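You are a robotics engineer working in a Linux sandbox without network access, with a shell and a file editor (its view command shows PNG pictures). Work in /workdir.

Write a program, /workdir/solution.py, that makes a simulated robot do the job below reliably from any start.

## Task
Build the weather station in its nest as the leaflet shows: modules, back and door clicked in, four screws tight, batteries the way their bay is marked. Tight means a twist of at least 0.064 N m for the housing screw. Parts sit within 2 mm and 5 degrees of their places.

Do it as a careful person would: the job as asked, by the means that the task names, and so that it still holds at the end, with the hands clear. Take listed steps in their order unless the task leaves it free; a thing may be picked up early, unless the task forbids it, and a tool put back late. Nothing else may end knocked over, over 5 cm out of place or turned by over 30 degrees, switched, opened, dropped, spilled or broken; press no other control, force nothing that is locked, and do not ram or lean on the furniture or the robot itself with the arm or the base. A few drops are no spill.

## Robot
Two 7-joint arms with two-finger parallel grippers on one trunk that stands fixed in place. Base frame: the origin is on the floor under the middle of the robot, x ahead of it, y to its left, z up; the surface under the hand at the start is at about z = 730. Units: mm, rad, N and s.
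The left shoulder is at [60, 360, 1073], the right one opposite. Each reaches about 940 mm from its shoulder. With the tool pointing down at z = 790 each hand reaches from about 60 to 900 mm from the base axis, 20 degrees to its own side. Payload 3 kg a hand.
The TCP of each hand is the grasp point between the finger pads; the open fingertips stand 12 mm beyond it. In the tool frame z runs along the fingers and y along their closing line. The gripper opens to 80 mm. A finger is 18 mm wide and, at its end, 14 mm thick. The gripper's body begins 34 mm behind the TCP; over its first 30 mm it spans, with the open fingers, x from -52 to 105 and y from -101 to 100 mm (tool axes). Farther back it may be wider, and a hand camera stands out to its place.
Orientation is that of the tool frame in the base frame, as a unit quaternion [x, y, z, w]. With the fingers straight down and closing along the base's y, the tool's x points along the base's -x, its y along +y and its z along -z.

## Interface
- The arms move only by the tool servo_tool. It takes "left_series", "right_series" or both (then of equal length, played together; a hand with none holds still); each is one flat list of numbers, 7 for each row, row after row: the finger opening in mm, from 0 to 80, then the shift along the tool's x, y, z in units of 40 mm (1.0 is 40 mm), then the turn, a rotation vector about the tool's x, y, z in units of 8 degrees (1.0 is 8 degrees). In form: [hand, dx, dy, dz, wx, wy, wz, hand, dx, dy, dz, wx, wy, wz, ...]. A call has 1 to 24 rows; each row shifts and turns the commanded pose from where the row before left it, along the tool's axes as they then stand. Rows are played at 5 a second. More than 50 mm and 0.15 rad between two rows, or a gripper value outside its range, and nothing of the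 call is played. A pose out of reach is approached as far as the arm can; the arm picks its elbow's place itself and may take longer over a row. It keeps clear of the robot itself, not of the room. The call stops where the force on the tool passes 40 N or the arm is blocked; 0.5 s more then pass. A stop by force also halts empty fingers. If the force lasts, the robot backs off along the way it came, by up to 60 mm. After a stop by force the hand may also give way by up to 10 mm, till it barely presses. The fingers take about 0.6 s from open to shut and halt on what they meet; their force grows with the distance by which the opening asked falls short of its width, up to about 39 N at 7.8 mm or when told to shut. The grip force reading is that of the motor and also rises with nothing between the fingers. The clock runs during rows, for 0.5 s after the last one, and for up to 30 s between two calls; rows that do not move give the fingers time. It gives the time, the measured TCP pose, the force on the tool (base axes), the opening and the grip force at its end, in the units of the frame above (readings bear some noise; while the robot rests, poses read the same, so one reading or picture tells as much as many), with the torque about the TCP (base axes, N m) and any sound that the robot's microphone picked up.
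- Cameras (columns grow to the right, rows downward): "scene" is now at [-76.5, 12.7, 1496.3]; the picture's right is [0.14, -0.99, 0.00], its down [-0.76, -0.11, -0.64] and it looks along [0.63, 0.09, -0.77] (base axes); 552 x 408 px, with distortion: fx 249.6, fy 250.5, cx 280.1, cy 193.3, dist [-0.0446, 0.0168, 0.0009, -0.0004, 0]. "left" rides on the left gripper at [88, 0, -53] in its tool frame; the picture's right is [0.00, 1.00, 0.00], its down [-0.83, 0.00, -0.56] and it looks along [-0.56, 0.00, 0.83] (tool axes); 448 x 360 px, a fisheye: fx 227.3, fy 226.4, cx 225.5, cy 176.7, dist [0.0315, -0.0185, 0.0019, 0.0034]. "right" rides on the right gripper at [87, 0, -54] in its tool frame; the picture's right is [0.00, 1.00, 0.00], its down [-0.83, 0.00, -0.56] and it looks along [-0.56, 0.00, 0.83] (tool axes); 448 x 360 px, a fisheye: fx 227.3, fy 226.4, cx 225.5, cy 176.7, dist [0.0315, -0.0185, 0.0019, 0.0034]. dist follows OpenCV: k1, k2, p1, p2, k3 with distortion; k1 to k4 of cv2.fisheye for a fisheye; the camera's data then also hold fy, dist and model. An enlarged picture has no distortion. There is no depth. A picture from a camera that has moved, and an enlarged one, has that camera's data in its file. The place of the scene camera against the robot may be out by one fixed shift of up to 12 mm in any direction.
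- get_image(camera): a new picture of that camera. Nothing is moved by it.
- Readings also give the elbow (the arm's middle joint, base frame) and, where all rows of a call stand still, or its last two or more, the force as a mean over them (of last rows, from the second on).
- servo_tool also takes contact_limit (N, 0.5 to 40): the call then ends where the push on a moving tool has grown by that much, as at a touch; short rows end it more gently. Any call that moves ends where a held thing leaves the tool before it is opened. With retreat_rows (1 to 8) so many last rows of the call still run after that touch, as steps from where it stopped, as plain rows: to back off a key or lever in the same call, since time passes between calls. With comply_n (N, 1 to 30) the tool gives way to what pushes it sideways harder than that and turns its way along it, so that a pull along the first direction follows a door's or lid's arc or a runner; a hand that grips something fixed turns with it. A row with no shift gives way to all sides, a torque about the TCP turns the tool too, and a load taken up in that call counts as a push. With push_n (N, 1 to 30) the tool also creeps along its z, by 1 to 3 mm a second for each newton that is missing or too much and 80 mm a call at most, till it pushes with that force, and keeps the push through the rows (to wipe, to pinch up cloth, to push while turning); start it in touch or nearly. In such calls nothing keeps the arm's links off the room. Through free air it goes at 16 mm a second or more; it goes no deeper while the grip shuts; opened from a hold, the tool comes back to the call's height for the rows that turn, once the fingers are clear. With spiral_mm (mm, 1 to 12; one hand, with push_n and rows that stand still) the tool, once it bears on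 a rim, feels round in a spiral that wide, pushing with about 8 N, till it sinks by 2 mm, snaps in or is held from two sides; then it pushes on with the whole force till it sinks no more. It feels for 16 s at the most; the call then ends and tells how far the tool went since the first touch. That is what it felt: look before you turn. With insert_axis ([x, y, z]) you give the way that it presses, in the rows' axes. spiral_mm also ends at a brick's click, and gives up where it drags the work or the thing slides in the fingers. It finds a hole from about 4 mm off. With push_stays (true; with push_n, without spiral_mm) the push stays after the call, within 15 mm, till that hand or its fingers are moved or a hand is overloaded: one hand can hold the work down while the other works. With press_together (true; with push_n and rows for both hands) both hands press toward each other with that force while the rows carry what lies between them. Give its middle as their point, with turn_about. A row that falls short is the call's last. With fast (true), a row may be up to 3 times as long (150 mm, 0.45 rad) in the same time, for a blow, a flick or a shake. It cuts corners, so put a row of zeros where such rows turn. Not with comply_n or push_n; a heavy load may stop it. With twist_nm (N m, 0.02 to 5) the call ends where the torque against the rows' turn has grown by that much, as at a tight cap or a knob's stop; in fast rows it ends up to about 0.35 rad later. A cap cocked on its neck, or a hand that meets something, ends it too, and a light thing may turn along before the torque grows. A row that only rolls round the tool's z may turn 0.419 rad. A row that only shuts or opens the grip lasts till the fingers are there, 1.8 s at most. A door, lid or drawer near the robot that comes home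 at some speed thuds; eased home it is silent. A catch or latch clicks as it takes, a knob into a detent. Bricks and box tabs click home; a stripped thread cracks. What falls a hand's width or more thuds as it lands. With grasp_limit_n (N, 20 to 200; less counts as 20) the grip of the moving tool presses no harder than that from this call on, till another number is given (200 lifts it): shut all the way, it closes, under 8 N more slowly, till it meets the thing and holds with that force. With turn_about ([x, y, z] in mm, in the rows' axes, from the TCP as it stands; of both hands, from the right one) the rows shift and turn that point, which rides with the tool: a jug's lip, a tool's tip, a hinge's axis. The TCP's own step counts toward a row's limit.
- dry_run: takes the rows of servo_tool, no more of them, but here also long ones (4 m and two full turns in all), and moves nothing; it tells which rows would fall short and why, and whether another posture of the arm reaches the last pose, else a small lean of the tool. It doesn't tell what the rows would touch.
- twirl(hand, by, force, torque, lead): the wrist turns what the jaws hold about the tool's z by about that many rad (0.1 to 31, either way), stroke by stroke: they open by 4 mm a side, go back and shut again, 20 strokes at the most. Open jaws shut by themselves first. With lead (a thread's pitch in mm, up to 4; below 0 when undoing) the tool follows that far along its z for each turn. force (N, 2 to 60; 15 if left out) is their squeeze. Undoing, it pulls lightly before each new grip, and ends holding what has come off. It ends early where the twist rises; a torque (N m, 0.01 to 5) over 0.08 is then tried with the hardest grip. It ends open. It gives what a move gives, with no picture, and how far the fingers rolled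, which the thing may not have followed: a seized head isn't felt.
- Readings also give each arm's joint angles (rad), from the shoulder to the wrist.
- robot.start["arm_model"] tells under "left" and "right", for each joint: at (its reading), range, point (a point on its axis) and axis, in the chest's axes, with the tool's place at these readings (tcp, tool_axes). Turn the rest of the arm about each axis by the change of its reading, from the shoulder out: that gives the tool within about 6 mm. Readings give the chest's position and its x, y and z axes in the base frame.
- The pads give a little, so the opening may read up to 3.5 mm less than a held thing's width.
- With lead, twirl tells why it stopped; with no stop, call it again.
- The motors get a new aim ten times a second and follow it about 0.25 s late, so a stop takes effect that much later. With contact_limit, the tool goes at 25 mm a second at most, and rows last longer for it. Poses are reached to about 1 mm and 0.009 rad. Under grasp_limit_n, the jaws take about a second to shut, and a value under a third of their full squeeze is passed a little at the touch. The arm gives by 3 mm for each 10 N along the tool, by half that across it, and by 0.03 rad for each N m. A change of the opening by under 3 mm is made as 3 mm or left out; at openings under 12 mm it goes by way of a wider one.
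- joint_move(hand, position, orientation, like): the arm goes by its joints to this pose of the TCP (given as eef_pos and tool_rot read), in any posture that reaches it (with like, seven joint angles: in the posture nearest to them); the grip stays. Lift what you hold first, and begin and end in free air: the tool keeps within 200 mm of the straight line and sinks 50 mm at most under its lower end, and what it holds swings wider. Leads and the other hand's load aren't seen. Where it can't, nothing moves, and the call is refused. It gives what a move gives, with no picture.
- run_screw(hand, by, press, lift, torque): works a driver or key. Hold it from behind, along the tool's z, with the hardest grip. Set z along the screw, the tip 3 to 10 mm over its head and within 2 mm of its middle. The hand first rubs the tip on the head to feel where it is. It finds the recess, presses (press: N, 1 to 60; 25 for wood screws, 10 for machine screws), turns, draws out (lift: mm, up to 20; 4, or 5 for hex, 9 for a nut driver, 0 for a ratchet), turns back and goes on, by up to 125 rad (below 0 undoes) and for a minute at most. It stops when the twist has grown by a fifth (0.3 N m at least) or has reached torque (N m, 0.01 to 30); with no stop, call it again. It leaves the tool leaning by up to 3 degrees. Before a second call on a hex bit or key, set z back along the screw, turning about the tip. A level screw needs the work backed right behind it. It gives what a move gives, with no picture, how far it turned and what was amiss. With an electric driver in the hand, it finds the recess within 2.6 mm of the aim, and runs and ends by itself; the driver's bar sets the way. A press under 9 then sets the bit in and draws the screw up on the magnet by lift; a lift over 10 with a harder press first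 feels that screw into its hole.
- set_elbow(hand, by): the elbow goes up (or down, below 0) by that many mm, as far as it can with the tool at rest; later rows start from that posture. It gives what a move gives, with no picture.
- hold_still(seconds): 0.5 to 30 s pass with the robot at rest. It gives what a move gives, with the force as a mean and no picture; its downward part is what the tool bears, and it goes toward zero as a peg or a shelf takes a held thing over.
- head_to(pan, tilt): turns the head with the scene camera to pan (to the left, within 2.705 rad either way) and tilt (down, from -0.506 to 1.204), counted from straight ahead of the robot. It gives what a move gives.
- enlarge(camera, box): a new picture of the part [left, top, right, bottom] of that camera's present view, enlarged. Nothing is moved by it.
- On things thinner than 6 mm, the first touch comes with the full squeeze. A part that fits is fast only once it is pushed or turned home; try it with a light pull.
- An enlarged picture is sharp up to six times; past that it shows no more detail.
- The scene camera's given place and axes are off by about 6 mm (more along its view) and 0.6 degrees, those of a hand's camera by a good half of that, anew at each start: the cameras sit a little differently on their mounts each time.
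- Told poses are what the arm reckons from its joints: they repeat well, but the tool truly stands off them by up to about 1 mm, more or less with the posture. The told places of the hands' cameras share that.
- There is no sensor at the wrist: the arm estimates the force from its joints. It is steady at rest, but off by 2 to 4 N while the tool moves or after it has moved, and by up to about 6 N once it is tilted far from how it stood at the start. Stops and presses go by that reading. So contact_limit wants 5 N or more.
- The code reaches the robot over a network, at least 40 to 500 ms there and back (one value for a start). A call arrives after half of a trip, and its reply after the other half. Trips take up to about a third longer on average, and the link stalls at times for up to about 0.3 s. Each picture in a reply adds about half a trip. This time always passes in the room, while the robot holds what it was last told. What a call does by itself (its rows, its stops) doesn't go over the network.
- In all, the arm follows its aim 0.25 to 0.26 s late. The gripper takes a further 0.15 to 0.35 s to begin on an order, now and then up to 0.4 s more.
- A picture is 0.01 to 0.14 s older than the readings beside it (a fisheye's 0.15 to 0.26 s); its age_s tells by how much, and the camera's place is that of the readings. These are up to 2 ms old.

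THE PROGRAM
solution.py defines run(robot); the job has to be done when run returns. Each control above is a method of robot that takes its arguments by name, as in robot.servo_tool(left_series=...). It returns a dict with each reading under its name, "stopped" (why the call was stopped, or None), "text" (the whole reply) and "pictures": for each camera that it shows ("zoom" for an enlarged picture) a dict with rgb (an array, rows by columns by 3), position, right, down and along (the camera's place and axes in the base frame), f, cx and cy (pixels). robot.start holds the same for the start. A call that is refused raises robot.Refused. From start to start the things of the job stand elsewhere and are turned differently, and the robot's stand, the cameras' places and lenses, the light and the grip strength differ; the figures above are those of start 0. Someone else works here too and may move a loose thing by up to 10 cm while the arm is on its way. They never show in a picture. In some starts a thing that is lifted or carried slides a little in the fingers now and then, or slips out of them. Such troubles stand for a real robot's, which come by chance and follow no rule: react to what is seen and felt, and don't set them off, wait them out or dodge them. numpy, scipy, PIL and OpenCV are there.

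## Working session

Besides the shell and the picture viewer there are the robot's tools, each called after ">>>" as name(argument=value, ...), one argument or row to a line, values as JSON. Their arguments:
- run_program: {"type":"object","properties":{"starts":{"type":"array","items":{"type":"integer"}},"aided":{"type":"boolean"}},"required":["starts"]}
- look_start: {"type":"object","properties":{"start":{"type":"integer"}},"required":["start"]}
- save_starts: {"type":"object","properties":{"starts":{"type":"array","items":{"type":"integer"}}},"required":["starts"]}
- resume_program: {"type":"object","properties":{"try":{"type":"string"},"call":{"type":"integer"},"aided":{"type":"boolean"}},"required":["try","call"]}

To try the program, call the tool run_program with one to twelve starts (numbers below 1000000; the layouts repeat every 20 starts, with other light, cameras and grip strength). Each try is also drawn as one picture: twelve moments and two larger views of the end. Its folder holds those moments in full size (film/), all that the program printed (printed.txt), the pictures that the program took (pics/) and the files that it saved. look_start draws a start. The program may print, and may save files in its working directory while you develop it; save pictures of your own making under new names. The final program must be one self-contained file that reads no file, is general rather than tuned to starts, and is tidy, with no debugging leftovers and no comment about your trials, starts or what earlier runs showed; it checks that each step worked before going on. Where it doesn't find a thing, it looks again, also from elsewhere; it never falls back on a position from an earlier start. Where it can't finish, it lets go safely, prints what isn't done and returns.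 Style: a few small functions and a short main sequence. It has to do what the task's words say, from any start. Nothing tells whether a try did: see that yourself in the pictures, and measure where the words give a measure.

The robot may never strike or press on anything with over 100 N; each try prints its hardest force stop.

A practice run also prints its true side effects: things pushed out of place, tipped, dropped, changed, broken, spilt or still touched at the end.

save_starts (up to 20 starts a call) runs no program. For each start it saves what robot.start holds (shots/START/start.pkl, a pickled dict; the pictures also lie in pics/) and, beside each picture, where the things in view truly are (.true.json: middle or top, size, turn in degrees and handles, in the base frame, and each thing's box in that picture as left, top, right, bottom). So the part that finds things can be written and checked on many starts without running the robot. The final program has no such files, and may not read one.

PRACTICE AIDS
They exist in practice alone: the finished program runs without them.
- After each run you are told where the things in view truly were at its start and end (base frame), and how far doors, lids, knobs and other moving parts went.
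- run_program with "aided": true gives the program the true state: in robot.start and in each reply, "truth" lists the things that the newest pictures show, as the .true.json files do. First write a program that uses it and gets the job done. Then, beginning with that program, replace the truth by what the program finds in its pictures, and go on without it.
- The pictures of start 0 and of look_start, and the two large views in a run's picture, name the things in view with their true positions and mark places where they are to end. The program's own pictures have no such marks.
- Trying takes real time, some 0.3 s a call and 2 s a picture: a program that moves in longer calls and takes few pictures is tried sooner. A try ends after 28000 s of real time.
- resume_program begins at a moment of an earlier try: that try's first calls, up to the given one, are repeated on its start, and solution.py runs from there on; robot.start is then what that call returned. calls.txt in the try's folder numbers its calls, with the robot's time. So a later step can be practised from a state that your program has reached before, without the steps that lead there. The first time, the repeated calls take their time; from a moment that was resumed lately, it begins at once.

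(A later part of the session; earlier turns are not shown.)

```bash
cd /workdir && cat src/e_*.py src/f_*.py
```

```text
# ------------------------------------------------- the robot

TIP = 12.0
TABLE = 730.0
MAT = TABLE + 8
CLEAR = TABLE + 63


def camera_of(picture):
    camera = at(*picture["position"])
    camera[:3, :3] = Rotation.from_matrix(np.c_[picture["right"], picture["down"], picture["along"]]).as_matrix()
    return camera


class Camera:
    """carrier gives the told pose of what the camera rides on.

    Told poses are put right by a correction in the camera's frame, and a shift that the carrier shares."""

    def __init__(self, robot, name, carrier):
        self.robot, self.name, self.carrier = robot, name, carrier
        self.lens = robot.get_image(camera=name)["pictures"][name]
        self.mount = inv(carrier()) @ camera_of(self.lens)
        self.shift, self.correction = np.eye(4), np.eye(4)
        self.gain = balance(self.lens["rgb"])

    def look(self, points, margin):
        """An enlarged view of these points, and of margin mm round them."""
        seen = apply(inv(self.shift @ self.carrier() @ self.mount @ self.correction), np.atleast_2d(points))
        distance = norm(seen, axis=1, keepdims=True)
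        if self.lens.get("model") == "fisheye":
            rays = seen[:, :2] / norm(seen[:, :2], axis=1, keepdims=True) * np.arccos(seen[:, 2:] / distance)
        else:
            rays = seen[:, :2] / seen[:, 2:]
        centre, size = np.array([self.lens["cx"], self.lens["cy"]]), np.array(self.lens["rgb"].shape[1::-1])
        low = np.clip(centre + self.lens["f"] * (rays - margin / distance).min(0), 0, size - 40)
        high = np.clip(centre + self.lens["f"] * (rays + margin / distance).max(0), low + 40, size)
        picture = self.robot.enlarge(camera=self.name, box=[int(v) for v in (*low, *high)])["pictures"]["zoom"]
        return View(tones(balanced(picture["rgb"], self.gain)), self.shift @ camera_of(picture) @ self.correction,
                    picture["f"], (picture["cx"], picture["cy"]))


@dataclass
class Load:
    """A held part, and its pose in the tool frame: now, and as it was gripped."""
    part: Part
    grip: Grip
    pose: np.ndarray
    gripped: np.ndarray = None

    @property
    def slip(self):
        """Where the fingertips ought to be on the part, seen from where they are."""
        return at(z=-TIP) @ self.pose @ self.grip.tips

    def corners(self):
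        return apply(self.pose, corners_of(self.part.shape))


class Arm:
    def __init__(self, cell, name, side):
        self.cell, self.name, self.side = cell, name, side
        self.shoulder = np.array([60, 360 * side, 1073])
        self.camera = Camera(cell.robot, name, self.told_pose)
        self.jaws, self.load, self.posture = min(self.width, 80), None, None

    def reading(self, name):
        return self.cell.reply[f"{self.name}_{name}"]

    def told_pose(self):
        pose = at(*self.reading("eef_pos"))
        pose[:3, :3] = Rotation.from_quat(self.reading("tool_rot")).as_matrix()
        return pose

    @property
    def pose(self):
        return self.camera.shift @ self.told_pose()

    @property
    def width(self):
        return self.reading("opening")

    @property
    def other(self):
        return self.cell.arms[self.side > 0]

    @property
    def wound_up(self):
        """Whether the shoulder's joints have drifted far from the posture that they first had at home."""
        return bool(self.posture) and abs(self.reading("joint angles")[2] - self.posture[2]) > 0.6

    def bearing(self, tool):
        dx, dy, _ = tool[:3, 3] - self.shoulder
        return np.degrees(np.arctan2(dy, dx))

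    def easy_yaw(self, tool):
        """The yaw in the middle of the wrist's range, with the tool at this place."""
        return self.bearing(tool) - 45 * self.side

    def twist(self, tool):
        return abs(wrap(yaw_of(tool) - self.easy_yaw(tool)))

    def stretch(self, tool):
        """How far the arm's wrist is from its shoulder."""
        wrist = apply(tool, [0, 0, -207]) - self.shoulder
        along = wrist @ tool[:3, 2]
        return np.hypot(along, norm(wrist - along * tool[:3, 2]) - 88)

    def outline(self):
        """Corners of the fingertips, then points round the gripper's body."""
        body = rect(104, 202) + rect(104, 70) + rect(50, 60, 80)
        return np.vstack([prism("", rect(18, self.jaws + 28), TIP).corners, prism("", body, -34).corners])

    def reaches(self, tool):
        """Whether the tool gets there, clear of the mat, the walls, and the leaflet and tall boxes behind the mat."""
        x, y, z = (apply(tool, self.outline()) - (*self.cell.station[:2, 3], TABLE)).T
        room = np.minimum(195 + 0.78 * z, 212 + np.maximum(y + 405, 0))
        return 220 < self.stretch(tool) < 712 and (x < room).all() and abs(y + 40).max() < 650 and z[4:].min() > 16

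    def within_reach(self, tool):
        """That pose, moved toward the middle of the arm's room till the tool gets there."""
        inward = np.r_[(430, 250 * self.side) - tool[:2, 3], 0]
        nearer = [at(*inward * share) @ tool for share in np.linspace(0, 1, 100)]
        return next(filter(self.reaches, nearer), nearer[-1])

    def overhang(self, tool):
        """How far the hand, turned like this, and its load hang below the TCP."""
        corners = np.vstack([self.outline(), self.load.corners()]) if self.load else self.outline()
        return -(corners @ tool[2, :3]).min()

    def clear_height(self, tool):
        return CLEAR + self.overhang(tool)

    def over(self, tool):
        """That pose, raised to the height at which hand and load clear the work."""
        return at(z=self.clear_height(tool) - tool[2, 3]) @ tool

    def play(self, rows, **options):
        series = [float(value) for row in rows for value in (self.jaws, *row)]
        return self.cell.call("servo_tool", **{self.name + "_series": series}, **options)

    def move(self, *goals, unwind=False):
        """Goes through these poses in straight lines; with unwind, to the last one the wrist's easy way round."""
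        def station(pose, yaw_near):
            lean, yaw = lean_and_yaw(pose @ DOWN)
            return np.r_[pose[:3, 3], lean[:2], wrap(yaw, yaw_near)]

        roll = np.degrees(self.reading("joint angles")[6])
        path = [station(self.pose, self.bearing(self.pose) + self.side * roll)]
        for goal in goals:
            end = station(goal, path[-1][5])
            if unwind and abs(end[5] - self.easy_yaw(goal)) > 186:
                end = station(goal, self.easy_yaw(goal))
            way = end - path[-1]
            rows = int(max(norm(way[:3]) / 45, (norm(way[3:5]) + abs(way[5])) / 8.3)) + 1
            path += list(np.linspace(path[-1], end, rows + 1)[1:])
        poses = [at(*p[:3]) @ turn(*p[3:5]) @ turn(z=p[5]) @ DOWN for p in path]
        steps = [inv(a) @ b for a, b in zip(poses, poses[1:])]
        rows = [np.r_[step[:3, 3] / 40, rotvec(step) / 8] for step in steps] + [np.zeros(6)] * min(len(steps), 3)
        options = dict(contact_limit=30) if self.cell.wary else {}
        for k in range(0, len(rows), 24):
            if stopped := self.play(rows[k:k + 24], **options)["stopped"]:
                self.cell.wary |= "force" in stopped
                raise Trouble(f"the {self.name} hand was stopped: {stopped}")

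    def is_at(self, goal):
        error = inv(goal) @ self.pose
        return norm(error[:3, 3]) < 4 and norm(rotvec(error)) < 2

    def go(self, *goals, unwind=False):
        """Moves, and makes sure that the hand arrives."""
        self.move(*goals, unwind=unwind)
        for _ in range(4):
            if not self.is_at(goals[-1]):
                self.move(goals[-1])
        if not self.is_at(goals[-1]):
            raise Trouble(f"the {self.name} hand fell short of its aim")

    def rise(self):
        if (missing := self.clear_height(self.pose) - self.pose[2, 3]) > 5:
            self.go(at(z=missing) @ self.pose)

    def in_the_open(self, tool):
        """That pose, moved away from what stands behind the work, and with a load also from the bench's edge."""
        x = tool[0, 3] - self.cell.station[0, 3]
        return at(x=np.clip(x, -100 if self.load else None, 95) - x) @ tool

    def fly(self, goal):
        """Goes to a pose over the top of the work; far moves and turns are made in the open."""
        self.rise()
        start, level = self.pose, max(self.clear_height(self.pose), self.clear_height(goal), goal[2, 3])
        path = [at(z=max(level - start[2, 3], 0)) @ start, at(z=level - goal[2, 3]) @ goal, goal]
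        if norm(rotvec(inv(start) @ goal)) > 10 or norm((goal - start)[:2, 3]) > 80 or self.twist(goal) > 150:
            path[1:2] = map(self.in_the_open, path)
        self.go(*[b for a, b in zip([start] + path, path) if not np.allclose(a, b)] or [goal], unwind=True)

    def travel(self, goal):
        if not self.other.load:
            self.other.park()
        self.fly(goal)

    def park(self):
        """Takes the hand out of the way, a load not beyond the mat, and unwinds the shoulder there."""
        home = self.in_the_open(hand_at((380, (330 if self.load else 520) * self.side, 950), -30 * self.side))
        if not self.is_at(home):
            self.fly(home)
        self.posture = self.posture or list(self.reading("joint angles"))
        if self.wound_up:
            with contextlib.suppress(self.cell.robot.Refused):
                self.cell.call("joint_move", hand=self.name, position=self.reading("eef_pos"),
                               orientation=self.reading("tool_rot"), like=self.posture)

    def lower(self, goal, start, up=UP):
        """Goes in short steps from start mm before the goal to it; gives how far before it the hand was held up."""
        self.go(at(*up * start) @ goal)
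        for height in np.linspace(start, 0, int(start / 3.5) + 2)[1:]:
            self.move(at(*up * height) @ goal)
            left = (self.pose - goal)[:3, 3] @ up
            if left > height + 2:
                break
        if left > height + 1:
            self.move(at(*up * (left - height)) @ self.pose)
        return left

    def press(self):
        """Pushes harder by steps till a catch clicks, easing off whatever would drag the work sideways."""
        start = self.pose
        for options in [dict(push_n=force) for force in (8, 14, 20, 25, 30, 30)] + [{}, {}]:
            if not self.cell.clicked:
                force = np.array(self.reading("contact_force"))
                dx, dy, _ = ((start - self.pose)[:3, 3] + 0.15 * force) @ start[:3, :3]
                self.play([np.array([dx, dy, 0 if options else 1.2, 0, 0, 0]) / 40] + [np.zeros(6)] * 5, **options)

    def roll(self, angle, step):
        rows = int(abs(angle) / step) + 1
        self.play([np.array([0, 0, 0, 0, 0, angle / rows / 8])] * rows)

    def grip(self, jaws):
        self.jaws = jaws
        self.play([np.zeros(6)])

    def holds(self):
        return bool(self.load) and self.width > max(self.load.grip.width - 4, 0.6)

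    def close_on(self, part, grip, pose):
        """Shuts the fingers, which centre the part and square it up, and notes how it then lies in them."""
        self.grip(0)
        slip = Load(part, grip, inv(self.pose) @ pose).slip
        held = at(slip[0, 3], 0, slip[2, 3] + TIP) @ turn(y=rotvec(slip)[1]) @ inv(grip.tips)
        self.load = Load(part, grip, held, held)
        if not self.holds() or self.width > grip.opening - 6:
            self.release()
            raise Trouble(f"the {part.name} was not gripped")

    def release(self):
        self.load = None
        self.grip(min(self.width + 10, 80))

    def look(self, points, margin):
        view = self.camera.look(points, margin)
        view.hide(fingers(self.width), self.pose)
        return view

    def check_load(self, *details):
        """Measures how the part really lies in the fingers, looking closely at these points of it.

        Tells whether that is known; of a tiny part, which shows little, the grip itself tells enough."""
        load, shape = self.load, self.load.part.shape
        if not self.holds():
            raise Trouble(f"the {load.part.name} has slipped out")
        views = [self.look(apply(self.pose @ load.pose, points), 12) for points in (corners_of(shape), *details)]
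        for view in views:
            view.camera = self.camera.mount @ self.camera.correction
        slides = [at(), at(z=5), at(z=10), turn(x=2), turn(x=-2), turn(y=4), turn(y=-4), turn(y=12), turn(y=-12)]
        guesses = [load.gripped] + [slide @ load.pose for slide in slides if not is_tiny(shape)]
        pose, quality = best_fit(views, shape, guesses, np.array([0.4, 0.2, 1.2, 0.4, 2, 0.6]))
        if clear := quality > (0.5 if is_tiny(shape) else 0.35):
            load.pose = pose
        return clear or is_tiny(shape)


class Cell:
    """The robot, and what it knows of the workplace."""

    def __init__(self, robot):
        self.robot, self.clicked, self.wary = robot, False, False
        self.station = at(570, 0, TABLE + 15)
        self.seated, self.blocked, self.last_seen, self.first_taken = [], [], {}, {}
        self.call("head_to", pan=0, tilt=0.8)
        self.head = Camera(robot, "scene", at)
        self.arms = [Arm(self, "left", 1), Arm(self, "right", -1)]

    def call(self, tool, **arguments):
        self.reply = getattr(self.robot, tool)(**arguments)
        self.clicked |= "snap" in self.reply["text"]
        return self.reply

    def park(self):
        for arm in sorted(self.arms, key=lambda arm: -arm.pose[2, 3]):
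            arm.park()
# ------------------------------------------------- finding things

def square(middle, half):
    return np.array([(*corner, 0) for corner in rect(2 * half, 2 * half)]) + middle


def middle_of(shape, pose):
    return apply(pose, extent(shape)[0])


def in_nest(cell, points, margin=0):
    return (abs(apply(inv(cell.station), points)[..., :2]) < (50 + margin, 125 + margin)).all(-1)


def hover(arm, point, yaw, extra=0.0, aside=np.eye(4)):
    """Brings the hand over a point, or as near to that as it gets."""
    tool = hand_at((*point[:2], 0), yaw) @ aside
    arm.travel(arm.within_reach(at(z=arm.clear_height(tool) + extra) @ tool))


def feel_level(arm, station):
    """How much higher than expected the shut fingers meet the nest's plate."""
    tool = hand_at(apply(station, (-48, 40, TIP + 1.3)), 0)
    arm.grip(0)
    arm.travel(at(z=50) @ tool)
    excess = arm.lower(at(z=-6) @ tool, 15) - 6
    arm.rise()
    return excess


def spot_station(cell):
    cell.park()
    view = cell.head.look(square(cell.station[:3, 3], 330), 0)
    return best_match(view, NEST, [cell.station @ turn(z=yaw) for yaw in range(-40, 41, 4)], 220)


def get_bearings(cell):
    """Finds the station, and corrects each camera and hand so that all of them have it at the same place."""
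    seen = cell.station = spot_station(cell)
    for arm in cell.arms:
        arm.grip(60)
        hover(arm, cell.station[:3, 3], 0, 130)
        view = arm.look(apply(cell.station, corners_of(NEST)), 50)
        rough = best_match(view, NEST, [cell.station @ turn(z=yaw) for yaw in range(-6, 7, 2)], 60)
        views = [view for yaw in (0, -90, -180) for view in close_views(arm, FRONT, rough, yaw * arm.side)]
        correction, station = calibrate(views, rough)
        if fit(views, FRONT, station, np.ones(6))[1] < 0.5:
            raise Trouble("the station is not seen clearly")
        if arm is cell.arms[0]:
            cell.station = station
        excess = feel_level(arm, station) * UP
        arm.camera.correction = arm.camera.correction @ at(*excess @ views[0].camera[:3, :3]) @ correction
        arm.camera.shift = at(*(cell.station - station)[:3, 3] - excess) @ arm.camera.shift
    cell.head.shift = at(*(cell.station - seen)[:3, 3]) @ cell.head.shift


@dataclass
class Sighting:
    """What is seen of a part, where, and how sure that is."""
    shape: list
    pose: np.ndarray
    score: float = 0.0

    @property
    def middle(self):
        return middle_of(self.shape, self.pose)


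def likeliest(sightings, count):
    """The best of these that lie apart."""
    best = []
    for new in sorted(sightings, key=lambda sighting: -sighting.score):
        if len(best) < count and all(norm((new.middle - old.middle)[:2]) > 8 for old in best):
            best.append(new)
    return best


def leeway(shape):
    """How far a guess at a loose thing may be out. A tiny one shows too little to tell its height and slant."""
    return np.array([4, 4, 0.1, 0.3, 0.3, 8] if is_tiny(shape) else [4, 4, 3, 3, 3, 6])


def sightings(cell, view, part, spots, reach, fallen):
    """Where round the spots the view seems to show a loose part of this kind.

    One that may have fallen may lie any way up, and on the station."""
    view = copy.deepcopy(view)
    view.hide(FLOOR, at(*cell.station[:3, 3]))
    for other, pose in cell.seated:
        if other is part:
            view.hide(part.shape, cell.station @ pose)
    for name, other in cell.last_seen.items():
        if name != part.name:
            view.hide(other.shape, other.pose)
    rests, places = part.rests or resting(part.shape, 0), [(*spot[:2], MAT) for spot in spots]
    if fallen:
        rests = rests + resting(part.shape, *part.tumbles)
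        places += [(x, y, z + dz) for x, y, z in places if in_nest(cell, (x, y, z), reach) for dz in (14, 28, 42)]
    else:
        view.image[view.draw(NEST, cell.station)[0] == 0] = np.nan
    found = []
    for shape, rest in rests:
        yaws = range(0, 360, 4 if is_long(shape) else 10)
        matches = [Sighting(shape, pose, score) for place in places for score, pose in
                   search(view, shape, [at(*place) @ turn(z=yaw) @ rest for yaw in yaws], reach)]
        for seen in likeliest(matches, 25):
            on_station = fallen and in_nest(cell, seen.middle, 10)
            seen.score *= 0.8 if on_station and not is_tiny(shape) else aloneness(view, shape, seen.pose)
            found += [seen] * (shape is not RACKED or not on_station)
    found = sorted(found, key=lambda seen: -seen.score)[:12]
    for seen in found:
        seen.score *= np.sqrt(fit([view], seen.shape, seen.pose, np.array([3, 3, 3, 4, 4, 6]), (3, 2, 1.2, 0.8))[1])
    return found


def likely_spots(cell, part, fallen):
    """Where the part was last, then where the head's camera seems to show it, then all over the bench.

    That camera hardly shows a tiny part, which is first looked for in front of the station."""
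    if part.name in cell.last_seen:
        yield cell.last_seen[part.name].middle
        del cell.last_seen[part.name]
    tiles = [apply(cell.station, (x, y, -7)) for y in (0, -220, 220, -440, 440) for x in (-110, 110)]
    if is_tiny(part.shape):
        yield tiles[0]
    cell.park()
    views = [cell.head.look(square(tile, 115 + extent(part.shape)[1]), 0) for tile in tiles]
    found = [seen for view, tile in zip(views, tiles) for seen in sightings(cell, view, part, [tile], 115, fallen)]
    yield from [seen.middle for seen in likeliest(found, 3)] + tiles


def close_views(arm, shape, pose, yaw):
    """Two views of a thing, or of each end of a long one, with the hand turned as it will work there."""
    corners, middle = corners_of(shape), extent(shape)[0]
    length = np.eye(3)[np.ptp(corners, axis=0).argmax()] * (np.ptp(corners, axis=0).max() / 2 - 25)
    views = []
    for spot in apply(pose, [middle - length, middle + length] if is_long(shape) else [middle]):
        for extra, aside in ((20, at(-55, 25)), (0, at())):
            hover(arm, spot, yaw, extra, aside)
            views.append(arm.look(spot, 48))
    return views


def varied(shape, pose, moves):
    pivot = at(*middle_of(shape, pose))
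    return [pivot @ move @ inv(pivot) @ pose for move in moves]


def identify(views, guess, eye):
    """Checks in close views what was seen from the eye; it may lie higher or lower, and aslant unless it is tiny."""
    shape, middle = guess.shape, guess.middle
    sight = (middle - eye) / (middle - eye)[2]
    tilts = [(0, 0)] if is_tiny(shape) else [(0, 0), (14, 0), (-14, 0), (0, 14), (0, -14)]
    moves = [at(*dz * sight) @ turn(*tilt) for tilt in tilts for dz in (0, -8, 8, 4, -4)]
    pose, quality = best_fit(views, shape, varied(shape, guess.pose, moves), leeway(shape))
    if is_tiny(shape):
        alone = np.mean([aloneness(view, shape, pose) for view in views])
        return Sighting(shape, pose, 1.7 * quality * alone + min(guess.score, 0.3) / 2)
    moves = [at(), at(4), at(-4), at(0, 4), at(0, -4), turn(z=12), turn(z=-12)]
    for _ in range(2):
        pose = best_fit(views, shape, varied(shape, pose, moves), leeway(shape))[0]
    return Sighting(shape, pose, agreement(views, shape, pose))


def look_round(cell, part, spot, fallen, thorough):
    """The part if it lies near this spot, and views of what lies round it."""
    arm = min(cell.arms, key=lambda arm: norm(spot - arm.shoulder))
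    aside = -70 * arm.side * thorough
    hover(arm, spot, arm.bearing(at(*spot)) + aside, 90)
    wide = arm.look(square(spot, 115 + extent(part.shape)[1]), 0)
    guesses = [cell.last_seen[part.name]] if part.name in cell.last_seen else []
    guesses += sightings(cell, wide, part, patch(spot, 80, 80).reshape(-1, 3), 42, fallen)
    least, count = (0.04, 5) if thorough else (0.08, 3)
    for guess in likeliest([guess for guess in guesses if guess.score > least], count):
        views = close_views(arm, guess.shape, guess.pose, arm.bearing(at(*guess.middle)) + aside)
        rivals = [identify(views, rival, wide.camera[:3, 3]) for rival in guesses
                  if norm((rival.middle - guess.middle)[:2]) < 12]
        if sure := [seen for seen in rivals if seen.score > 0.5]:
            seen = max(sure, key=lambda seen: seen.score + 0.06 * seen.pose[2, 2] * (not is_tiny(seen.shape)))
            cell.last_seen[part.name] = Sighting(seen.shape, seen.pose)
            for view in [wide, *views]:
                view.hide(seen.shape, seen.pose)
            return seen, [wide, *views]


def find(cell, part):
    """Searches the bench; a second search is made from another side, and follows up fainter signs."""
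    for thorough in (False, True):
        fallen = thorough or part.name in cell.first_taken
        for spot in likely_spots(cell, part, fallen):
            if found := look_round(cell, part, spot, fallen, thorough):
                return found
    raise Lost(f"no {part.name} is to be found")


def locate(arm, seat, yaw):
    """Measures the seat's base from where the hand will work; gives the seat's pose."""
    cell, base = arm.cell, seat.base
    guess = cell.station @ base.pose
    shape, pose = (base.shape, guess) if is_long(seat.part.shape) else (seat.part.shape, guess @ seat.pose)
    views = close_views(arm, shape, pose, yaw)
    pose, quality = fit(views, base.shape, guess, np.array([3, 3, 1.5, 0.2, 0.2, 1]))
    if quality < 0.3:
        cell.station = spot_station(cell)
        raise Trouble("the station is not where it was")
    cell.station = pose @ inv(base.pose)
    return pose @ seat.pose
```

```bash
cd /workdir && cat src/g_*.py
```

```text
# ------------------------------------------------- handling things

@dataclass
class Way:
    """A way to pick a part up; placer is the arm that will then fit it, if it needn't be shifted first."""
    part: Part
    shape: list
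    pose: np.ndarray
    grip: Grip
    arm: Arm
    pitch: float
    placer: Arm = None

    @property
    def tool(self):
        tips = self.pose @ self.grip.tips
        corner = 9 * abs(np.sin(np.radians(self.pitch)))
        return at(z=corner) @ hand_at(tips[:3, 3], yaw_of(tips)) @ turn(y=self.pitch) @ at(z=-TIP)

    @property
    def last_grip(self):
        return self.grip if self.grip.role == "fit" else self.part.grips[0]


def placing_tool(arm, part, held, goal):
    """The tool's pose that brings a part held like this to the goal, the easiest way round."""
    turns = (0, 180) if part.spin <= 180 else (0,)
    return min((goal @ turn(z=yaw) @ inv(held) for yaw in turns), key=arm.twist)


def planned_tool(arm, way, goal):
    return placing_tool(arm, way.part, at(z=TIP) @ inv(way.last_grip.tips), goal)


def shifting_grips(seen):
    """Grips from above all round a part, whichever way it lies, in which both pads meet it where it is widest."""
    corners = apply(seen.pose, corners_of(seen.shape))
    heading = np.degrees(np.arctan2(seen.pose[1, 0], seen.pose[0, 0]))
    for yaw in range(0, 360, 10):
        frame = hand_at((*seen.middle[:2], corners[:, 2].min() + 1), heading + yaw)
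        x, y, z = apply(inv(frame), corners).T
        sides = x[y < y.min() + 0.5], x[y > y.max() - 0.5]
        for along in np.linspace(-1, 1, 7) * (0.3 * np.ptp(x) + 4):
            if np.ptp(y) < 70 and all(side.min() - 6.5 < along < side.max() + 6.5 for side in sides):
                tips = frame @ at(along, (y.min() + y.max()) / 2)
                yield Grip("shift", inv(seen.pose) @ tips, 0, np.ptp(y) + 9, max(np.ptp(z) / 2, 1.5))


def ways_to_take(cell, part, seen, goal):
    grips = [(grip, spin) for grip in part.grips for spin in range(0, 360, part.spin)]
    for (grip, spin), arm in itertools.product(grips + [(grip, 0) for grip in shifting_grips(seen)], cell.arms):
        pose = seen.pose @ turn(z=spin)
        upright = -(pose @ grip.tips)[2, 2]
        ways = (Way(part, seen.shape, pose, grip, arm, pitch) for pitch in (0, 10, -10, 20, -20, 30, -30))
        if way := upright > 0.9 and next((way for way in ways if arm.reaches(way.tool)), None):
            placer, least = {"fit": (arm, 0.99), "pass": (arm.other, 0.96)}.get(grip.role, (None, 2))
            if upright > least and not way.pitch and placer.reaches(planned_tool(placer, way, goal)):
                way.placer = placer
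            yield way


def finger_room(way, height):
    """Points in the room that the open fingers need at this height over their tips; they thicken upward."""
    offsets = way.grip.opening / 2 + np.linspace(-1, 15 + 0.56 * height, 9)
    return apply(way.tool, [(x, y, TIP - height) for x in range(-10, 11, 5) for y in np.r_[offsets, -offsets]])


def crowding(way, views):
    """The share of the room for the fingers that other things take up."""
    cell, tips = way.arm.cell, finger_room(way, 0)
    knuckles = np.vstack([finger_room(way, height) for height in (8, 16, 24, 32)])
    bottom = apply(way.pose, corners_of(way.shape))[:, 2].min()
    if bottom < MAT + 4 and in_nest(cell, tips, 6).any():
        return 0.5
    for name, other in cell.last_seen.items():
        points = apply(inv(other.pose), knuckles)
        inside = [((points > solid.corners.min(0)) & (points < solid.corners.max(0))).all(1) for solid in other.shape]
        if name != way.part.name and np.any(inside):
            return 0.5
    low = [colour for colour, top in (("wood", 0), ("mat", MAT), ("cream", MAT + 10)) if top < bottom + 4]
    return 1 - share_of(views, tips, *low)


def effort(way, views, goals):
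    """Lower for ways that lead straight to the goals, with room for the fingers and an easy wrist."""
    tool, placer, cell = way.tool, way.placer, way.arm.cell
    failures = sum((tool[:3, 1] @ other[:3, 1]) ** 4 for other in cell.blocked if norm((tool - other)[:3, 3]) < 15)
    crowded = crowding(way, views)
    cost = (min(10 * np.sqrt(crowded), 4.5) + crowded + 3 * failures + abs(way.pitch) / 20
            + (way.arm.twist(tool) / 180) ** 4)
    if not placer:
        off_middle = norm((apply(tool, (0, 0, TIP)) - middle_of(way.shape, way.pose))[:2])
        return cost + 2 + way.arm.stretch(tool) / 1000 + way.grip.opening / 100 + off_middle / 25
    ends = [planned_tool(placer, way, goal) for goal in goals]
    return (cost + (placer.twist(ends[0]) / 180) ** 4 + max(map(placer.stretch, [tool, *ends])) / 1000
            + 0.5 * np.mean([not placer.reaches(end) for end in ends]))


def choose(cell, part, goals):
    """Finds a part and a way to bring it to the first goal; if it lies badly, it is laid down elsewhere first."""
    for _ in range(4):
        seen, views = find(cell, part)
        ways = list(ways_to_take(cell, part, seen, goals[0]))
        if not ways:
            raise Lost(f"the {part.name} lies where no hand can take it")
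        way = min(ways, key=lambda way: effort(way, views, goals))
        if way.placer and not in_nest(cell, seen.middle):
            return way
        spots = free_spots(cell, part, seen.pose)
        take(way)
        lay_aside(way.arm, spots)
    raise Trouble(f"the {part.name} can't be brought to lie well")


def take(way):
    """Measures the part anew from where the hand will grip it, and lifts it."""
    arm, part = way.arm, way.part
    arm.grip(way.grip.opening)
    views = close_views(arm, way.shape, way.pose, yaw_of(way.tool))
    way.pose, quality = fit(views, way.shape, way.pose, leeway(way.shape) * 0.6)
    if quality < 0.25:
        raise Trouble(f"the {part.name} is no longer where it was")
    arm.travel(arm.over(way.tool))
    arm.cell.blocked.append(way.tool)
    height = np.ptp(apply(way.pose, corners_of(part.shape))[:, 2])
    if arm.lower(way.tool, max(height + 10, 32)) > way.grip.slack or norm(arm.reading("contact_force")[:2]) > 10:
        raise Trouble(f"the fingers have no room at the {part.name}")
    arm.close_on(part, way.grip, way.pose)
    arm.cell.blocked.pop()
    arm.cell.first_taken.setdefault(part.name, way)
    arm.rise()
    arm.check_load()


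def free_spots(cell, part, pose=None):
    """Spots of bare mat, each with the room that there is round it."""
    cell.park()
    view = cell.head.look(apply(cell.station, [(x, y, -7) for x in (-190, 150) for y in (-420, 420)]), 60)
    if pose is not None:
        view.hide(part.shape, pose)
    rings = [prism("", disc(radius), 0).corners for radius in np.arange(3, extent(part.shape)[1] + 45, 3)]
    spots = [apply(cell.station, (x, y, -7)) for x in range(-150, 101, 25) for y in range(-375, 376, 25)]
    return [(spot, np.cumprod([share_of([view], spot + ring, "mat") for ring in rings]).mean()) for spot in spots]


def set_down(arm, spots):
    """Lays the load on the freest spot that both hands reach."""
    def tool_at(spot):
        tool = hand_at(spot, arm.easy_yaw(at(*spot))) @ turn(y=np.clip(-rotvec(arm.load.slip)[1], -18, 18))
        return at(z=arm.overhang(tool)) @ tool

    def cost(choice):
        stretch = max(hand.stretch(tool_at(choice[0])) for hand in arm.cell.arms)
        return -choice[1] + max(stretch - 600, 0) / 10000 + (stretch > 690)

    lay(arm, tool_at(min(spots, key=cost)[0]))


def lay(arm, tool):
    """Lowers the load till it lies, about where the tool has this pose, and lets go."""
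    arm.travel(arm.over(tool))
    arm.lower(at(z=-1) @ tool, 14)
    let_go(arm)
    arm.rise()


def let_go(arm):
    arm.cell.last_seen[arm.load.part.name] = Sighting(arm.load.part.shape, arm.pose @ arm.load.pose)
    arm.release()


def hand_over(giver, grip):
    """The hand with the grip for passing is held level; the other one meets it from above, or from across."""
    taker, part = giver.other, giver.load.part
    level_arm, level_grip = (taker, grip) if grip.role == "pass" else (giver, giver.load.grip)
    level = turn(x=-90 * level_arm.side) @ hand_at((0, 0, 0), -90 * level_arm.side)
    meeting = at(giver.cell.station[0, 3] - 100, 0, 930) @ level @ inv(level_grip.tips)
    giver.travel(meeting @ inv(giver.load.pose))
    giver.move(meeting @ inv(giver.load.pose))
    pose = giver.pose @ giver.load.pose
    tool = pose @ grip.tips @ at(z=-TIP)
    taker.grip(grip.opening)
    taker.travel(tool @ at(z=-60))
    try:
        if taker.lower(tool, 20, -tool[:3, 2]) > grip.slack:
            raise Trouble(f"the fingers have no room at the {part.name}")
        taker.close_on(part, grip, pose)
        giver.release()
    finally:
        empty = giver if taker.load else taker
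        empty.go(empty.pose @ at(x=8))
        empty.go(empty.pose @ at(z=-60))
        empty.park()


def fetch(way):
    take(way)
    if way.placer is not way.arm:
        hand_over(way.arm, way.last_grip)


def put_back(arm):
    """Lays the load down where it lay at first."""
    way = arm.cell.first_taken[arm.load.part.name]
    if arm.wound_up:
        arm.park()
    arm.check_load()
    if (arm.load.grip.role, way.grip.role) == ("fit", "pass"):
        hand_over(arm, way.grip)
        arm = arm.other
    lay(arm, way.pose @ inv(arm.load.pose))


def lay_aside(arm, spots=None):
    """Long things go back where they came from, small ones onto a free spot."""
    if is_long(arm.load.part.shape) and arm.cell.first_taken[arm.load.part.name].placer:
        put_back(arm)
    else:
        set_down(arm, spots or free_spots(arm.cell, arm.load.part))


def bring_over(arm, goal):
    """Carries the load over its goal; gives the tool's pose that puts it there.

    The load is checked askew, so that the edges of the housing aren't taken for its own."""
    part = arm.load.part
    tool = placing_tool(arm, part, arm.load.pose, goal)
    arm.travel(arm.over(min((tool @ turn(z=yaw) for yaw in (-15, 15)), key=arm.twist)))
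    clear = arm.check_load()
    slip = arm.load.slip
    if not clear or abs(slip[0, 3]) > 5 or abs(slip[2, 3]) > 3 or norm(rotvec(slip)) > 7:
        raise Trouble(f"the {part.name} has slid in the fingers")
    tool = placing_tool(arm, part, arm.load.pose, goal)
    arm.go(arm.over(tool))
    return tool


def insert(arm, goal):
    """Lowers the load into its seat; where it is held up, it is lifted and aimed anew."""
    part, arm.cell.clicked = arm.load.part, False
    for aside in [(0, 0)] * 2 + disc(0.8)[::6] + disc(1.6)[2::4]:
        excess = arm.lower(at(*aside, part.stop - 1.5) @ bring_over(arm, goal), 16) - 1.5
        if excess < part.slack or arm.cell.clicked:
            return
    raise Trouble(f"the {part.name} does not go in")


def slant_in(arm, goal):
    """Lowers a battery plus end first, and slides that end up to the wall so that the other one clears the rim."""
    insert(arm, goal @ at(z=-2.2) @ turn(x=7))
    arm.move(at(*goal[:3, 2] * 3.7) @ arm.pose)


def click_home(arm, tips):
    """Presses a part home with the shut fingers."""
    tool = min((tips @ turn(z=yaw) @ at(z=-TIP) for yaw in (0, 180)), key=arm.twist)
    arm.rise()
    arm.grip(0)
    arm.travel(arm.over(tool))
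    arm.lower(tool, 12)
    arm.press()
    if not arm.cell.clicked:
        raise Trouble("it does not click home")


def thread(arm, goal):
    """Turns a screw most of the way in with the fingers, three quarters of a turn at a time."""
    start = hand_at(goal[:3, 3] + (14.5 + TIP) * UP, arm.easy_yaw(goal) + 135)
    for _ in range(6):
        arm.go(start, unwind=True)
        arm.grip(0)
        if not 4.5 < arm.width < 9:
            raise Trouble("the screw does not stand in its hole")
        arm.roll(270, 15)
        arm.release()
        arm.roll(-wrap(yaw_of(start) - yaw_of(arm.pose), 135), 23)


def check_seated(arm, part, goal, yaw):
    """A part without a catch must be seen to lie in its seat, and square."""
    arm.rise()
    arm.grip(50)
    pose, quality = fit(close_views(arm, part.shape, goal, yaw), part.shape, goal, np.array([2, 2, 1.5, 1, 1, 2]))
    offset = middle_of(part.shape, pose) - middle_of(part.shape, goal)
    if quality < 0.25 or norm(rotvec(inv(goal) @ pose)) > 4 or norm(offset[:2]) > 2.5 or offset[2] > 3:
        raise Trouble(f"the {part.name} is not in its seat")
```

```bash
cd /workdir && cat src/h_*.py; cat dev/shim.py; cat dev/ed.py; cat dev/z6.py
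```

```text
# ------------------------------------------------- the job

def free_hands(cell):
    """Lifts the hands from the work, and lays down whatever they hold."""
    for arm in cell.arms:
        if arm.load and not arm.holds():
            let_go(arm)
        arm.rise()
    for arm in cell.arms:
        if arm.load:
            lay_aside(arm)


def persist(cell, step, *arguments):
    """Does a step, and begins it anew when something goes wrong."""
    for attempt in range(18):
        try:
            free_hands(cell)
            if attempt and any(arm.wound_up for arm in cell.arms):
                cell.park()
            result, cell.wary = step(cell, *arguments), False
            return result
        except Trouble as trouble:
            print(f"Trying again: {trouble}.")
    raise Lost("it went wrong again and again")


def mount(cell, seat):
    part, goal = seat.part, cell.station @ seat.base.pose @ seat.pose
    way = choose(cell, part, [goal])
    arm, yaw = way.placer, yaw_of(planned_tool(way.placer, way, goal))
    goal = locate(arm, seat, yaw)
    fetch(way)
    (slant_in if part is battery else insert)(arm, goal)
    arm.release()
    cell.last_seen[part.name] = Sighting(part.shape, goal, score=part is not screw)
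    if part is screw:
        thread(arm, goal)
    elif seat.press is None:
        check_seated(arm, part, goal, yaw)
    elif not cell.clicked:
        click_home(arm, goal @ inv(seat.pose) @ seat.press)
    cell.seated.append((part, seat.base.pose @ seat.pose))
    del cell.last_seen[part.name], cell.first_taken[part.name]


def drive(arm, seat, aside):
    """Sets the bit on a screw and turns it; gives why that ended, if it did before all turns were made.

    The dark bit is first measured beside the station, where the bench is bright."""
    beside = arm.cell.station @ at(-85, seat.pose[1, 3])
    yaw = arm.easy_yaw(beside) + 30
    hover(arm, beside[:3, 3], yaw)
    if not arm.check_load([(0, 0, 5)]) or norm(arm.load.pose[:2, 3]) > 12 or arm.load.slip[2, 3] > 10:
        raise Trouble("the screwdriver has slid in the fingers")
    over_head = apply(locate(arm, seat, yaw), (0, 0, 16 + 7))
    arm.lower(hand_at(over_head, yaw) @ at(*aside) @ at(*-arm.load.pose[:3, 3]), 3)
    return arm.cell.call("run_screw", hand=arm.name, by=15, press=10, lift=4, torque=0.08)["stopped"]


def tighten(arm, seat):
    """Drives a screw till the twist rises; where the bit misses its recess, the aim is shifted a little."""
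    aims = [(0, 0), (0, 0), (-1.5, 0), (1.5, 0), (0, 0)]
    for _ in range(10):
        stopped = drive(arm, seat, aims[0])
        if "twist has grown" in str(stopped):
            return
        aims = aims[bool(stopped):]
        if not aims:
            break
    raise Trouble("a screw does not come tight")


def tighten_all(cell, loose):
    """Tightens those of the loose screws that one hand reaches."""
    goals = [cell.station @ seat.base.pose @ seat.pose @ at(z=20) for seat in loose]
    way = choose(cell, driver, goals)
    fetch(way)
    for seat, goal in list(zip(loose, goals)):
        if way.placer.reaches(planned_tool(way.placer, way, goal)):
            tighten(way.placer, seat)
            loose[:] = [other for other in loose if other is not seat]


def return_driver(cell):
    """Sees to it that the screwdriver lies where it lay at first."""
    ends = [(0, 0, 0), (0, 0, 200)]
    for _ in range(3):
        way = choose(cell, driver, [cell.station @ at(z=50)])
        if norm(apply(way.pose, ends) - apply(cell.first_taken[driver.name].pose, ends), axis=1).max() < 25:
            return
        take(way)
        put_back(way.arm)
    raise Trouble("the screwdriver is not in its place")


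def battery_seats(cell):
    """Reads the bay's marks: the plus end of each cell goes where its picture is copper."""
    bay = cell.station @ IN_BACK.pose @ at(0, BAY_Y, 7)
    arm = min(cell.arms, key=lambda arm: arm.stretch(bay @ DOWN))
    hover(arm, bay[:3, 3], -90 * arm.side, 40, at(x=-75))
    view = arm.look(bay[:3, 3], 40)
    seats = []
    for x in BAY_X:
        ends = [apply(bay, [(x + dx, end * y, 0) for dx in range(-4, 5) for y in range(8, 20)]) for end in (-1, 1)]
        copper = [np.nanmean(view.sample(view.project(end)[None])[..., 2]) for end in ends]
        if not abs(copper[0] - copper[1]) > 0.1:
            raise Trouble("the marks in the bay can't be read")
        pose = at(x, BAY_Y, 14.5) @ turn(z=180 * np.argmax(copper)) @ turn(x=90)
        seats.append(Seat(battery, IN_BACK, pose, hand_at((x - 2 * np.sign(x), BAY_Y, 21.5), 0)))
    return seats


def find_station(cell):
    persist(cell, get_bearings)


def fit_housing(cell):
    for seat in HOUSING_SEATS:
        persist(cell, mount, seat)


def fit_screws(cell):
    persist(cell, find, driver)
    for seat in SCREW_SEATS:
        persist(cell, mount, seat)
    loose = list(SCREW_SEATS)
    while loose:
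        persist(cell, tighten_all, loose)
    try:
        persist(cell, return_driver)
    except Lost as reason:
        print(f"The screwdriver is not put back, because {reason}.")


def fit_batteries(cell):
    for seat in persist(cell, battery_seats) + [DOOR_SEAT]:
        persist(cell, mount, seat)


def run(robot):
    cell = Cell(robot)
    stages = [("finding the station", find_station), ("the inner parts and the back", fit_housing),
              ("the screws", fit_screws), ("the batteries and the door", fit_batteries)]
    try:
        while stages:
            stages[0][1](cell)
            stages.pop(0)
        print("The weather station is built.")
    except (Trouble, Lost, robot.Refused) as reason:
        print(f"Stopped, because {reason}. Not done: {'; '.join(name for name, _ in stages)}.")
    try:
        free_hands(cell)
        cell.park()
    except (Trouble, robot.Refused) as reason:
        print(f"The hands are not parked, because {reason}.")


# ================= development shim (not part of the final program) =================
import time as _time, pickle as _pickle, traceback as _tb
np.set_printoptions(precision=1, suppress=True, linewidth=200)
_S = dict(n=0, t=0.0, truth=[], log=None, cell=None, k=0, due={}, rng=None)
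_NAMES = {id(v): k for k, v in globals().items() if k in
          'FRONT NEST GLASS BACKLIGHT SPEAKER BOARD PRESSURE RADIO KEYS BACK SCREW BATTERY DOOR DRIVER RACKED'.split()}
_TRUE = dict(FRONT='front housing', NEST='front housing', GLASS='display glass', BACKLIGHT='backlight panel', SPEAKER='speaker', BOARD='main board', PRESSURE='pressure module',
             RADIO='radio module', KEYS='key block', BACK='back housing', SCREW='housing screw', BATTERY='copper battery', DOOR='battery door', DRIVER='screwdriver', RACKED='housing screw', SCREW_HEAD='housing screw')
def _log(*a):
    if _S['log'] is None: _S['log'] = open('log.txt', 'w')
    _S['log'].write('#%d %.0fs ' % (_S['n'], _S['t']) + ' '.join(str(x) for x in a) + '\n'); _S['log'].flush()
def _ps(T):
    l, y = lean_and_yaw(T); return '%s lean%s yaw%.1f' % (T[:3, 3], l[:2], y)
def _ts(T):
    l, y = lean_and_yaw(T @ DOWN); return '%s lean%s yaw%.0f' % (T[:3, 3], l[:2], y)
def _drop(s, k):
    h = 'left' if 'left_series' in k else 'right'; arm = _S['cell'].arms[h == 'right']
    if h not in _S['due']: return
    if not arm.load: del _S['due'][h]; return
    rows = np.reshape(k[h + '_series'], (-1, 7)).copy(); r = max(_S['due'][h], 0)
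    if r >= len(rows) - 3 or len(k) > 1 or arm.jaws > 0 or arm.other.load or abs(rows[:, 1:]).sum() < .5:
        _S['due'][h] -= max(len(rows) - 3, 0); return
    del _S['due'][h]
    rows = rows[:r + 4]; rows[r:, 0] = min(arm.width + 7, 80)
    s.r.servo_tool(**{h + '_series': [float(v) for v in rows.ravel()]}); _S['n'] += 1
    rep = s.r.servo_tool(**{h + '_series': [0.] * 7})
    _log('INJECTED DROP', arm.load.part.name, rep[h + '_eef_pos'])
    return dict(rep, stopped='injected drop')
def _schedule(r, arm, part, grip, pose):
    _S['rng'] = _S['rng'] or np.random.default_rng(int(abs(arm.camera.mount[0, 3]) * 1e4))
    g = _S['rng']
    if g.random() < DROP: _S['due'][arm.name] = int(g.uniform(0, 20) if g.random() < .6 else g.uniform(20, 60))
class _Robot:
    def __init__(s, r): s.r, s.Refused, s.start = r, r.Refused, r.start
    def __getattr__(s, name):
        def f(**k):
            _S['n'] += 1
            if _S['t'] > CAP: raise SystemError('dev cap')
            rep = _drop(s, k) if name == 'servo_tool' and _S['due'] else None
            rep = rep or getattr(s.r, name)(**k)
            _S['t'] = rep.get('time', _S['t'])
            if rep.get('truth') and rep.get('pictures'): _S['truth'] = rep['truth']
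            extra = [l for l in rep['text'].split('\n') if not l.startswith(('left_', 'right_', 'time', 'chest', 'head'))]
            if name not in ('enlarge', 'get_image') and (name != 'servo_tool' or 'push_n' in k or 'twist_nm' in k or any('joints allow' not in l and 'stops so far' not in l for l in extra)):
                h = k.get('hand') or ('left' if 'left_series' in k else 'right')
                _log('   ', name, h, k.get('push_n', ''), rep.get(h + '_eef_pos'), 'F', rep.get(h + '_contact_force'), 'T', rep.get(h + '_wrist_torque'), ' | '.join(l for l in extra if 'joints allow' not in l)[:300])
            return rep
        return f
def _rgb(view):
    L, a, b = np.moveaxis(np.nan_to_num(view.image, nan=-1), -1, 0); rg = L + b / 3
    return np.clip((np.exp(np.dstack([rg - b, rg - a / 2, rg + a / 2])) - .1) * 255, 0, 255).astype(np.uint8)
def _overlay(views, shape, pose, tag):
    ims = []
    for view in views:
        im = (255 * (_rgb(view) / 255.) ** .7).astype(np.uint8)
        for u in view.project(apply(pose, outline_points(view,shape,pose,4*view.grain_at(apply(pose,corners_of(shape))))[0])): cv2.circle(im, tuple(np.int32(u * 16)), 8, (0, 0, 255), -1, cv2.LINE_AA, 4)
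        for u in find_edges(view, shape, pose, .8).found: cv2.circle(im, tuple(np.int32(u * 16)), 6, (0, 255, 0), -1, cv2.LINE_AA, 4)
        ims.append(cv2.resize(im, (int(im.shape[1] * 448 / im.shape[0]), 448)))
    cv2.imwrite('f%04d_%s.jpg' % (_S['n'], tag), np.hstack(ims), [cv2.IMWRITE_JPEG_QUALITY, 85])
def _truth(name, point):
    c = [t for t in _S['truth'] if _TRUE[name] in t['name'] and 'rest' not in t['name']]
    if not c: return ''
    t = min(c, key=lambda t: norm(np.array(t['centre']) - point))
    return 'TRUE d=%s yaw%s tilt%s' % (point - t['centre'], t['yaw'], t['tilt'])
def _wrap(name, post, owner=None):
    old = getattr(owner, name) if owner else globals()[name]
    def new(*a, **k):
        r = old(*a, **k)
        try: post(r, *a, **k)
        except Exception: _log('shim error', _tb.format_exc()[-300:])
        return r
    if owner: setattr(owner, name, new)
    else: globals()[name] = new
import sys as _sys
def _keep(who, name, views, guess, r, more=None):
    with open('keep.pkl', 'ab') as f: _pickle.dump(dict(n=_S['n'], k=_S['k'], who=who, name=name, views=[dict(v.info, camera=v.camera) for v in views], guess=guess, result=r, more=more, truth=_S['truth']), f)
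def _looked(v, cam, points, margin): v.info = dict(n=_S['n'], cam=cam.name, tool=cam.shift @ cam.carrier(), corr=cam.correction, shift=cam.shift, mount=cam.mount, w=_S['cell'].reply.get(cam.name + '_opening'))
_wrap('look', _looked, Camera)
_wrap('call', lambda r, cell, *a, **k: _S.update(cell=cell), Cell)
def _fit(r, views, shape, guess, freedom, *a, **k):
    who = _sys._getframe(2).f_code.co_name; name = _NAMES[id(shape)]
    if who == 'sightings': return
    if who == 'best_fit': _log('      try q%.2f' % r[1], _ps(r[0])); return
    if who == 'identify': return
    if isinstance(guess, list): guess = guess[0]
    m = middle_of(shape, r[0]); d = m - middle_of(shape, guess)
    if who == 'check_load':
        _log('  fit', who, name, 'q%.2f' % r[1], 'moved', d, rotvec(r[0] @ inv(guess)))
    else: _log('  fit', who, name, 'q%.2f' % r[1], 'moved', d, rotvec(r[0] @ inv(guess)), _ps(r[0]), _truth(name, m))
    _overlay(views, shape, r[0], who + '_' + name)
    _keep(who, name, views, guess, r, freedom)
_wrap('fit', _fit)
_wrap('best_fit', _fit)
def _ident(r, views, guess, eye):
    name = _NAMES[id(r.shape)]; _keep('identify', name, views, guess.pose, (r.pose, r.score), eye)
    _log('  identify', views[0].info['cam'], name, 's%.2f q%.2f' % (guess.score, r.score), _ps(r.pose), _truth(name, r.middle)); _overlay(views, r.shape, r.pose, 'identify_' + name)
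_wrap('identify', _ident)
def _matches(r, cell, view, part, spot, reach, fallen):
    r = likeliest(r, 4); _keep('matches', _NAMES[id(part.shape)], [view], spot, [(m.score, m.pose) for m in r])
    s = ' '.join('%.2f%s' % (m.score, m.middle[:2].round()) for m in r)
    if _sys._getframe(2).f_code.co_name == 'look_round': _log('  hand matches', s)
    elif r and r[0].score > .15: _log('     head matches', s)
_wrap('sightings', _matches)
def _cal(r, nest, st):
    _log('calibrate', r[0][:3, 3], rotvec(r[0]).round(2).tolist(), _ps(r[1]), _truth('NEST', apply(r[1], (0, 0, 16))))
_wrap('feel_level', lambda r, *a: _log('level', r))
_wrap('calibrate', _cal)
_wrap('lower', lambda r, arm, goal, start, up=UP: _log('  lower', arm.name, 'left %.1f' % r, 'err', (arm.pose - goal)[:3, 3], rotvec(arm.pose @ inv(goal)), _ts(arm.pose), 'F', arm.cell.reply[arm.name + '_contact_force']), Arm)
_wrap('travel', lambda r, arm, goal: abs(arm.cell.reply[arm.name + '_joint angles'][2]) > 1.5 and _log('  POSTURE', arm.name, _ts(arm.pose), arm.cell.reply[arm.name + '_joint angles'], arm.cell.reply[arm.name + '_elbow']), Arm)
_wrap('close_on', lambda r, arm, part, grip, pose: _log('  gripped', arm.name, part.name, grip.role, 'w', arm.width, 'slip', arm.load.slip[:3, 3], rotvec(arm.load.slip)), Arm)
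_wrap('close_on', _schedule, Arm)
_wrap('check_load', lambda r, arm, *d: _log('    slip', arm.load.slip[:3, 3], rotvec(arm.load.slip), 'w', arm.width, _truth(_NAMES[id(arm.load.part.shape)], middle_of(arm.load.part.shape, arm.pose @ arm.load.pose))), Arm)
_wrap('roll', lambda r, arm, a, s: a > 0 and abs(arm.reading('wrist_torque')[2]) > .45 and _log('      roll', round(a), 'yaw %.0f' % yaw_of(arm.pose), 'w', arm.width, arm.reading('wrist_torque'), arm.reading('joint angles')), Arm)
def _drove(r, arm, seat, aside):
    tip = inv(arm.cell.station @ seat.base.pose @ seat.pose @ at(z=16)) @ arm.pose @ arm.load.pose
    yaw = arm.easy_yaw(arm.cell.station @ at(-85, seat.pose[1, 3])) + 30
    T = [t for t in _S['truth'] if 'housing screw' in t['name'] and 'rest' not in t['name']]
    g = (arm.cell.station @ seat.base.pose @ seat.pose)[:3, 3]
    _log('  DROVE', seat.pose[:2, 3], 'aside', aside, 'tip in tool axes', tip[:3, 3] @ hand_at((0, 0, 0), yaw)[:3, :3], r, 'true', min(T, key=lambda t: norm(t['centre'] - g))['centre'] if T else '')
_wrap('drive', _drove)
_take, _mount, _Cell, _run, _persist = take, mount, Cell, run, persist
def take(way):
    _log(' TAKE', way.part.name, way.grip.role, way.arm.name, 'pitch', way.pitch, 'placer', way.placer and way.placer.name, 'twist %.0f stretch %.0f open %.0f' % (way.arm.twist(way.tool), way.arm.stretch(way.tool), way.grip.opening))
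    return _take(way)
def mount(cell, seat):
    k = _S['k']
    if k < SKIP:
        cell.seated.append((seat.part, seat.base.pose @ seat.pose)); _S['k'] += 1; return
    if k >= STOP: raise Lost('dev stop')
    _log('MOUNT', k, seat.part.name, 'state', repr([T.round(6).tolist() for T in [cell.station] + [T for c in (cell.head, cell.arms[0].camera, cell.arms[1].camera) for T in (c.shift, c.correction, c.mount)]]))
    _mount(cell, seat); _S['k'] += 1
_print = print
def print(*a):
    _log('PRINT', *a); _print('#%d k%d' % (_S['n'], _S['k']), *a)
if STATE:
    def get_bearings(cell):
        cell.station, *R = map(np.array, STATE)
        for k, c in enumerate((cell.head, cell.arms[0].camera, cell.arms[1].camera)): c.shift, c.correction, c.mount = R[3 * k:3 * k + 3]
def run(robot):
    t = _time.time()
    try: _run(_Robot(robot))
    except SystemError: print('dev cap')
    except Exception: print(_tb.format_exc()[-900:])
    print('real %.0f s, cpu %.0f s, sim %.0f s' % (_time.time() - t, _time.process_time(), _S['t']))
def sub(f,a,b,n=1):
    f='/workdir/'+f; s=open(f).read(); assert s.count(a)>=1,(f,a); open(f,'w').write(s.replace(a,b) if n==0 else s.replace(a,b,n))
def between(f,a,b,new):
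    f='/workdir/'+f; s=open(f).read(); i=s.index(a); j=s.index(b,i+1) if b else len(s); open(f,'w').write(s[:i]+new+s[j:])
exec(open('/workdir/dev/k.py').read())
R=[r for r in records('060_start349') if r['n']>1637 and r['who']=='matches' and r['views'][0]['cam']!='scene']
true=np.array([567,-16,780.])
def creases(image,c):
    gx,gy=(cv2.Sobel(np.nan_to_num(np.float32(image)),cv2.CV_32F,*d) for d in ((1,0),(0,1)))
    return np.dstack([gx*gx-gy*gy,2*gx*gy])/(gx*gx+gy*gy+c*c)[...,None]
def trace(view,shape,poses,reach,grain=.8,c=.15,blur=1):
    middle,radius=extent(shape); spot=apply(poses[0],middle)
    small,large=view.from_above(spot,radius+3,grain),view.from_above(spot,reach+radius+3,grain)
    seen=cv2.GaussianBlur(creases(large.image[...,0],c),(0,0),blur)
    T=[creases(cv2.GaussianBlur(np.float32(small.draw(shape,p)[0]),(0,0),.7),1) for p in poses]
    scores=np.array([cv2.matchTemplate(seen,t,cv2.TM_CCORR)/norm(t,axis=2).sum() for t in T])
    best,half=scores.max(0),len(scores[0])//2
    rows,columns=np.nonzero((best==cv2.dilate(best,np.ones((15,15))))&(best>0.1))
    return sorted([(best[r,c],at((c-half)*grain,(half-r)*grain)@poses[scores[:,r,c].argmax()]) for r,c in zip(rows,columns)],key=lambda m:-m[0])
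ims=[]
for r in R[:14]:
    v=load(r['views'][0])
    u=v.project(true)
    if not (0<u[0]<v.image.shape[1] and 0<u[1]<v.image.shape[0]): continue
    out=[]
    for c in (.08,.15,.3):
        M=trace(v,DOOR,[at(568,-75,780)@turn(z=y) for y in range(0,180,4)],125,c=c)
        M=[m for m in M if abs(m[1][0,3]-568)<45]
        k=[i for i,m in enumerate(M) if norm(m[1][:3,3]-true)<5]
        out.append((k[0],round(float(M[k[0]][0]),2),round(lean_and_yaw(M[k[0]][1])[1]),round(float(M[0][0]),2)) if k else None)
    print(r['n'],v.image.shape,round(v.grain_at(true[None]),2),out)
    ims.append(overlay(v.from_above(true,70,.5),size=280,gamma=.6))
sheet(ims,5)
```

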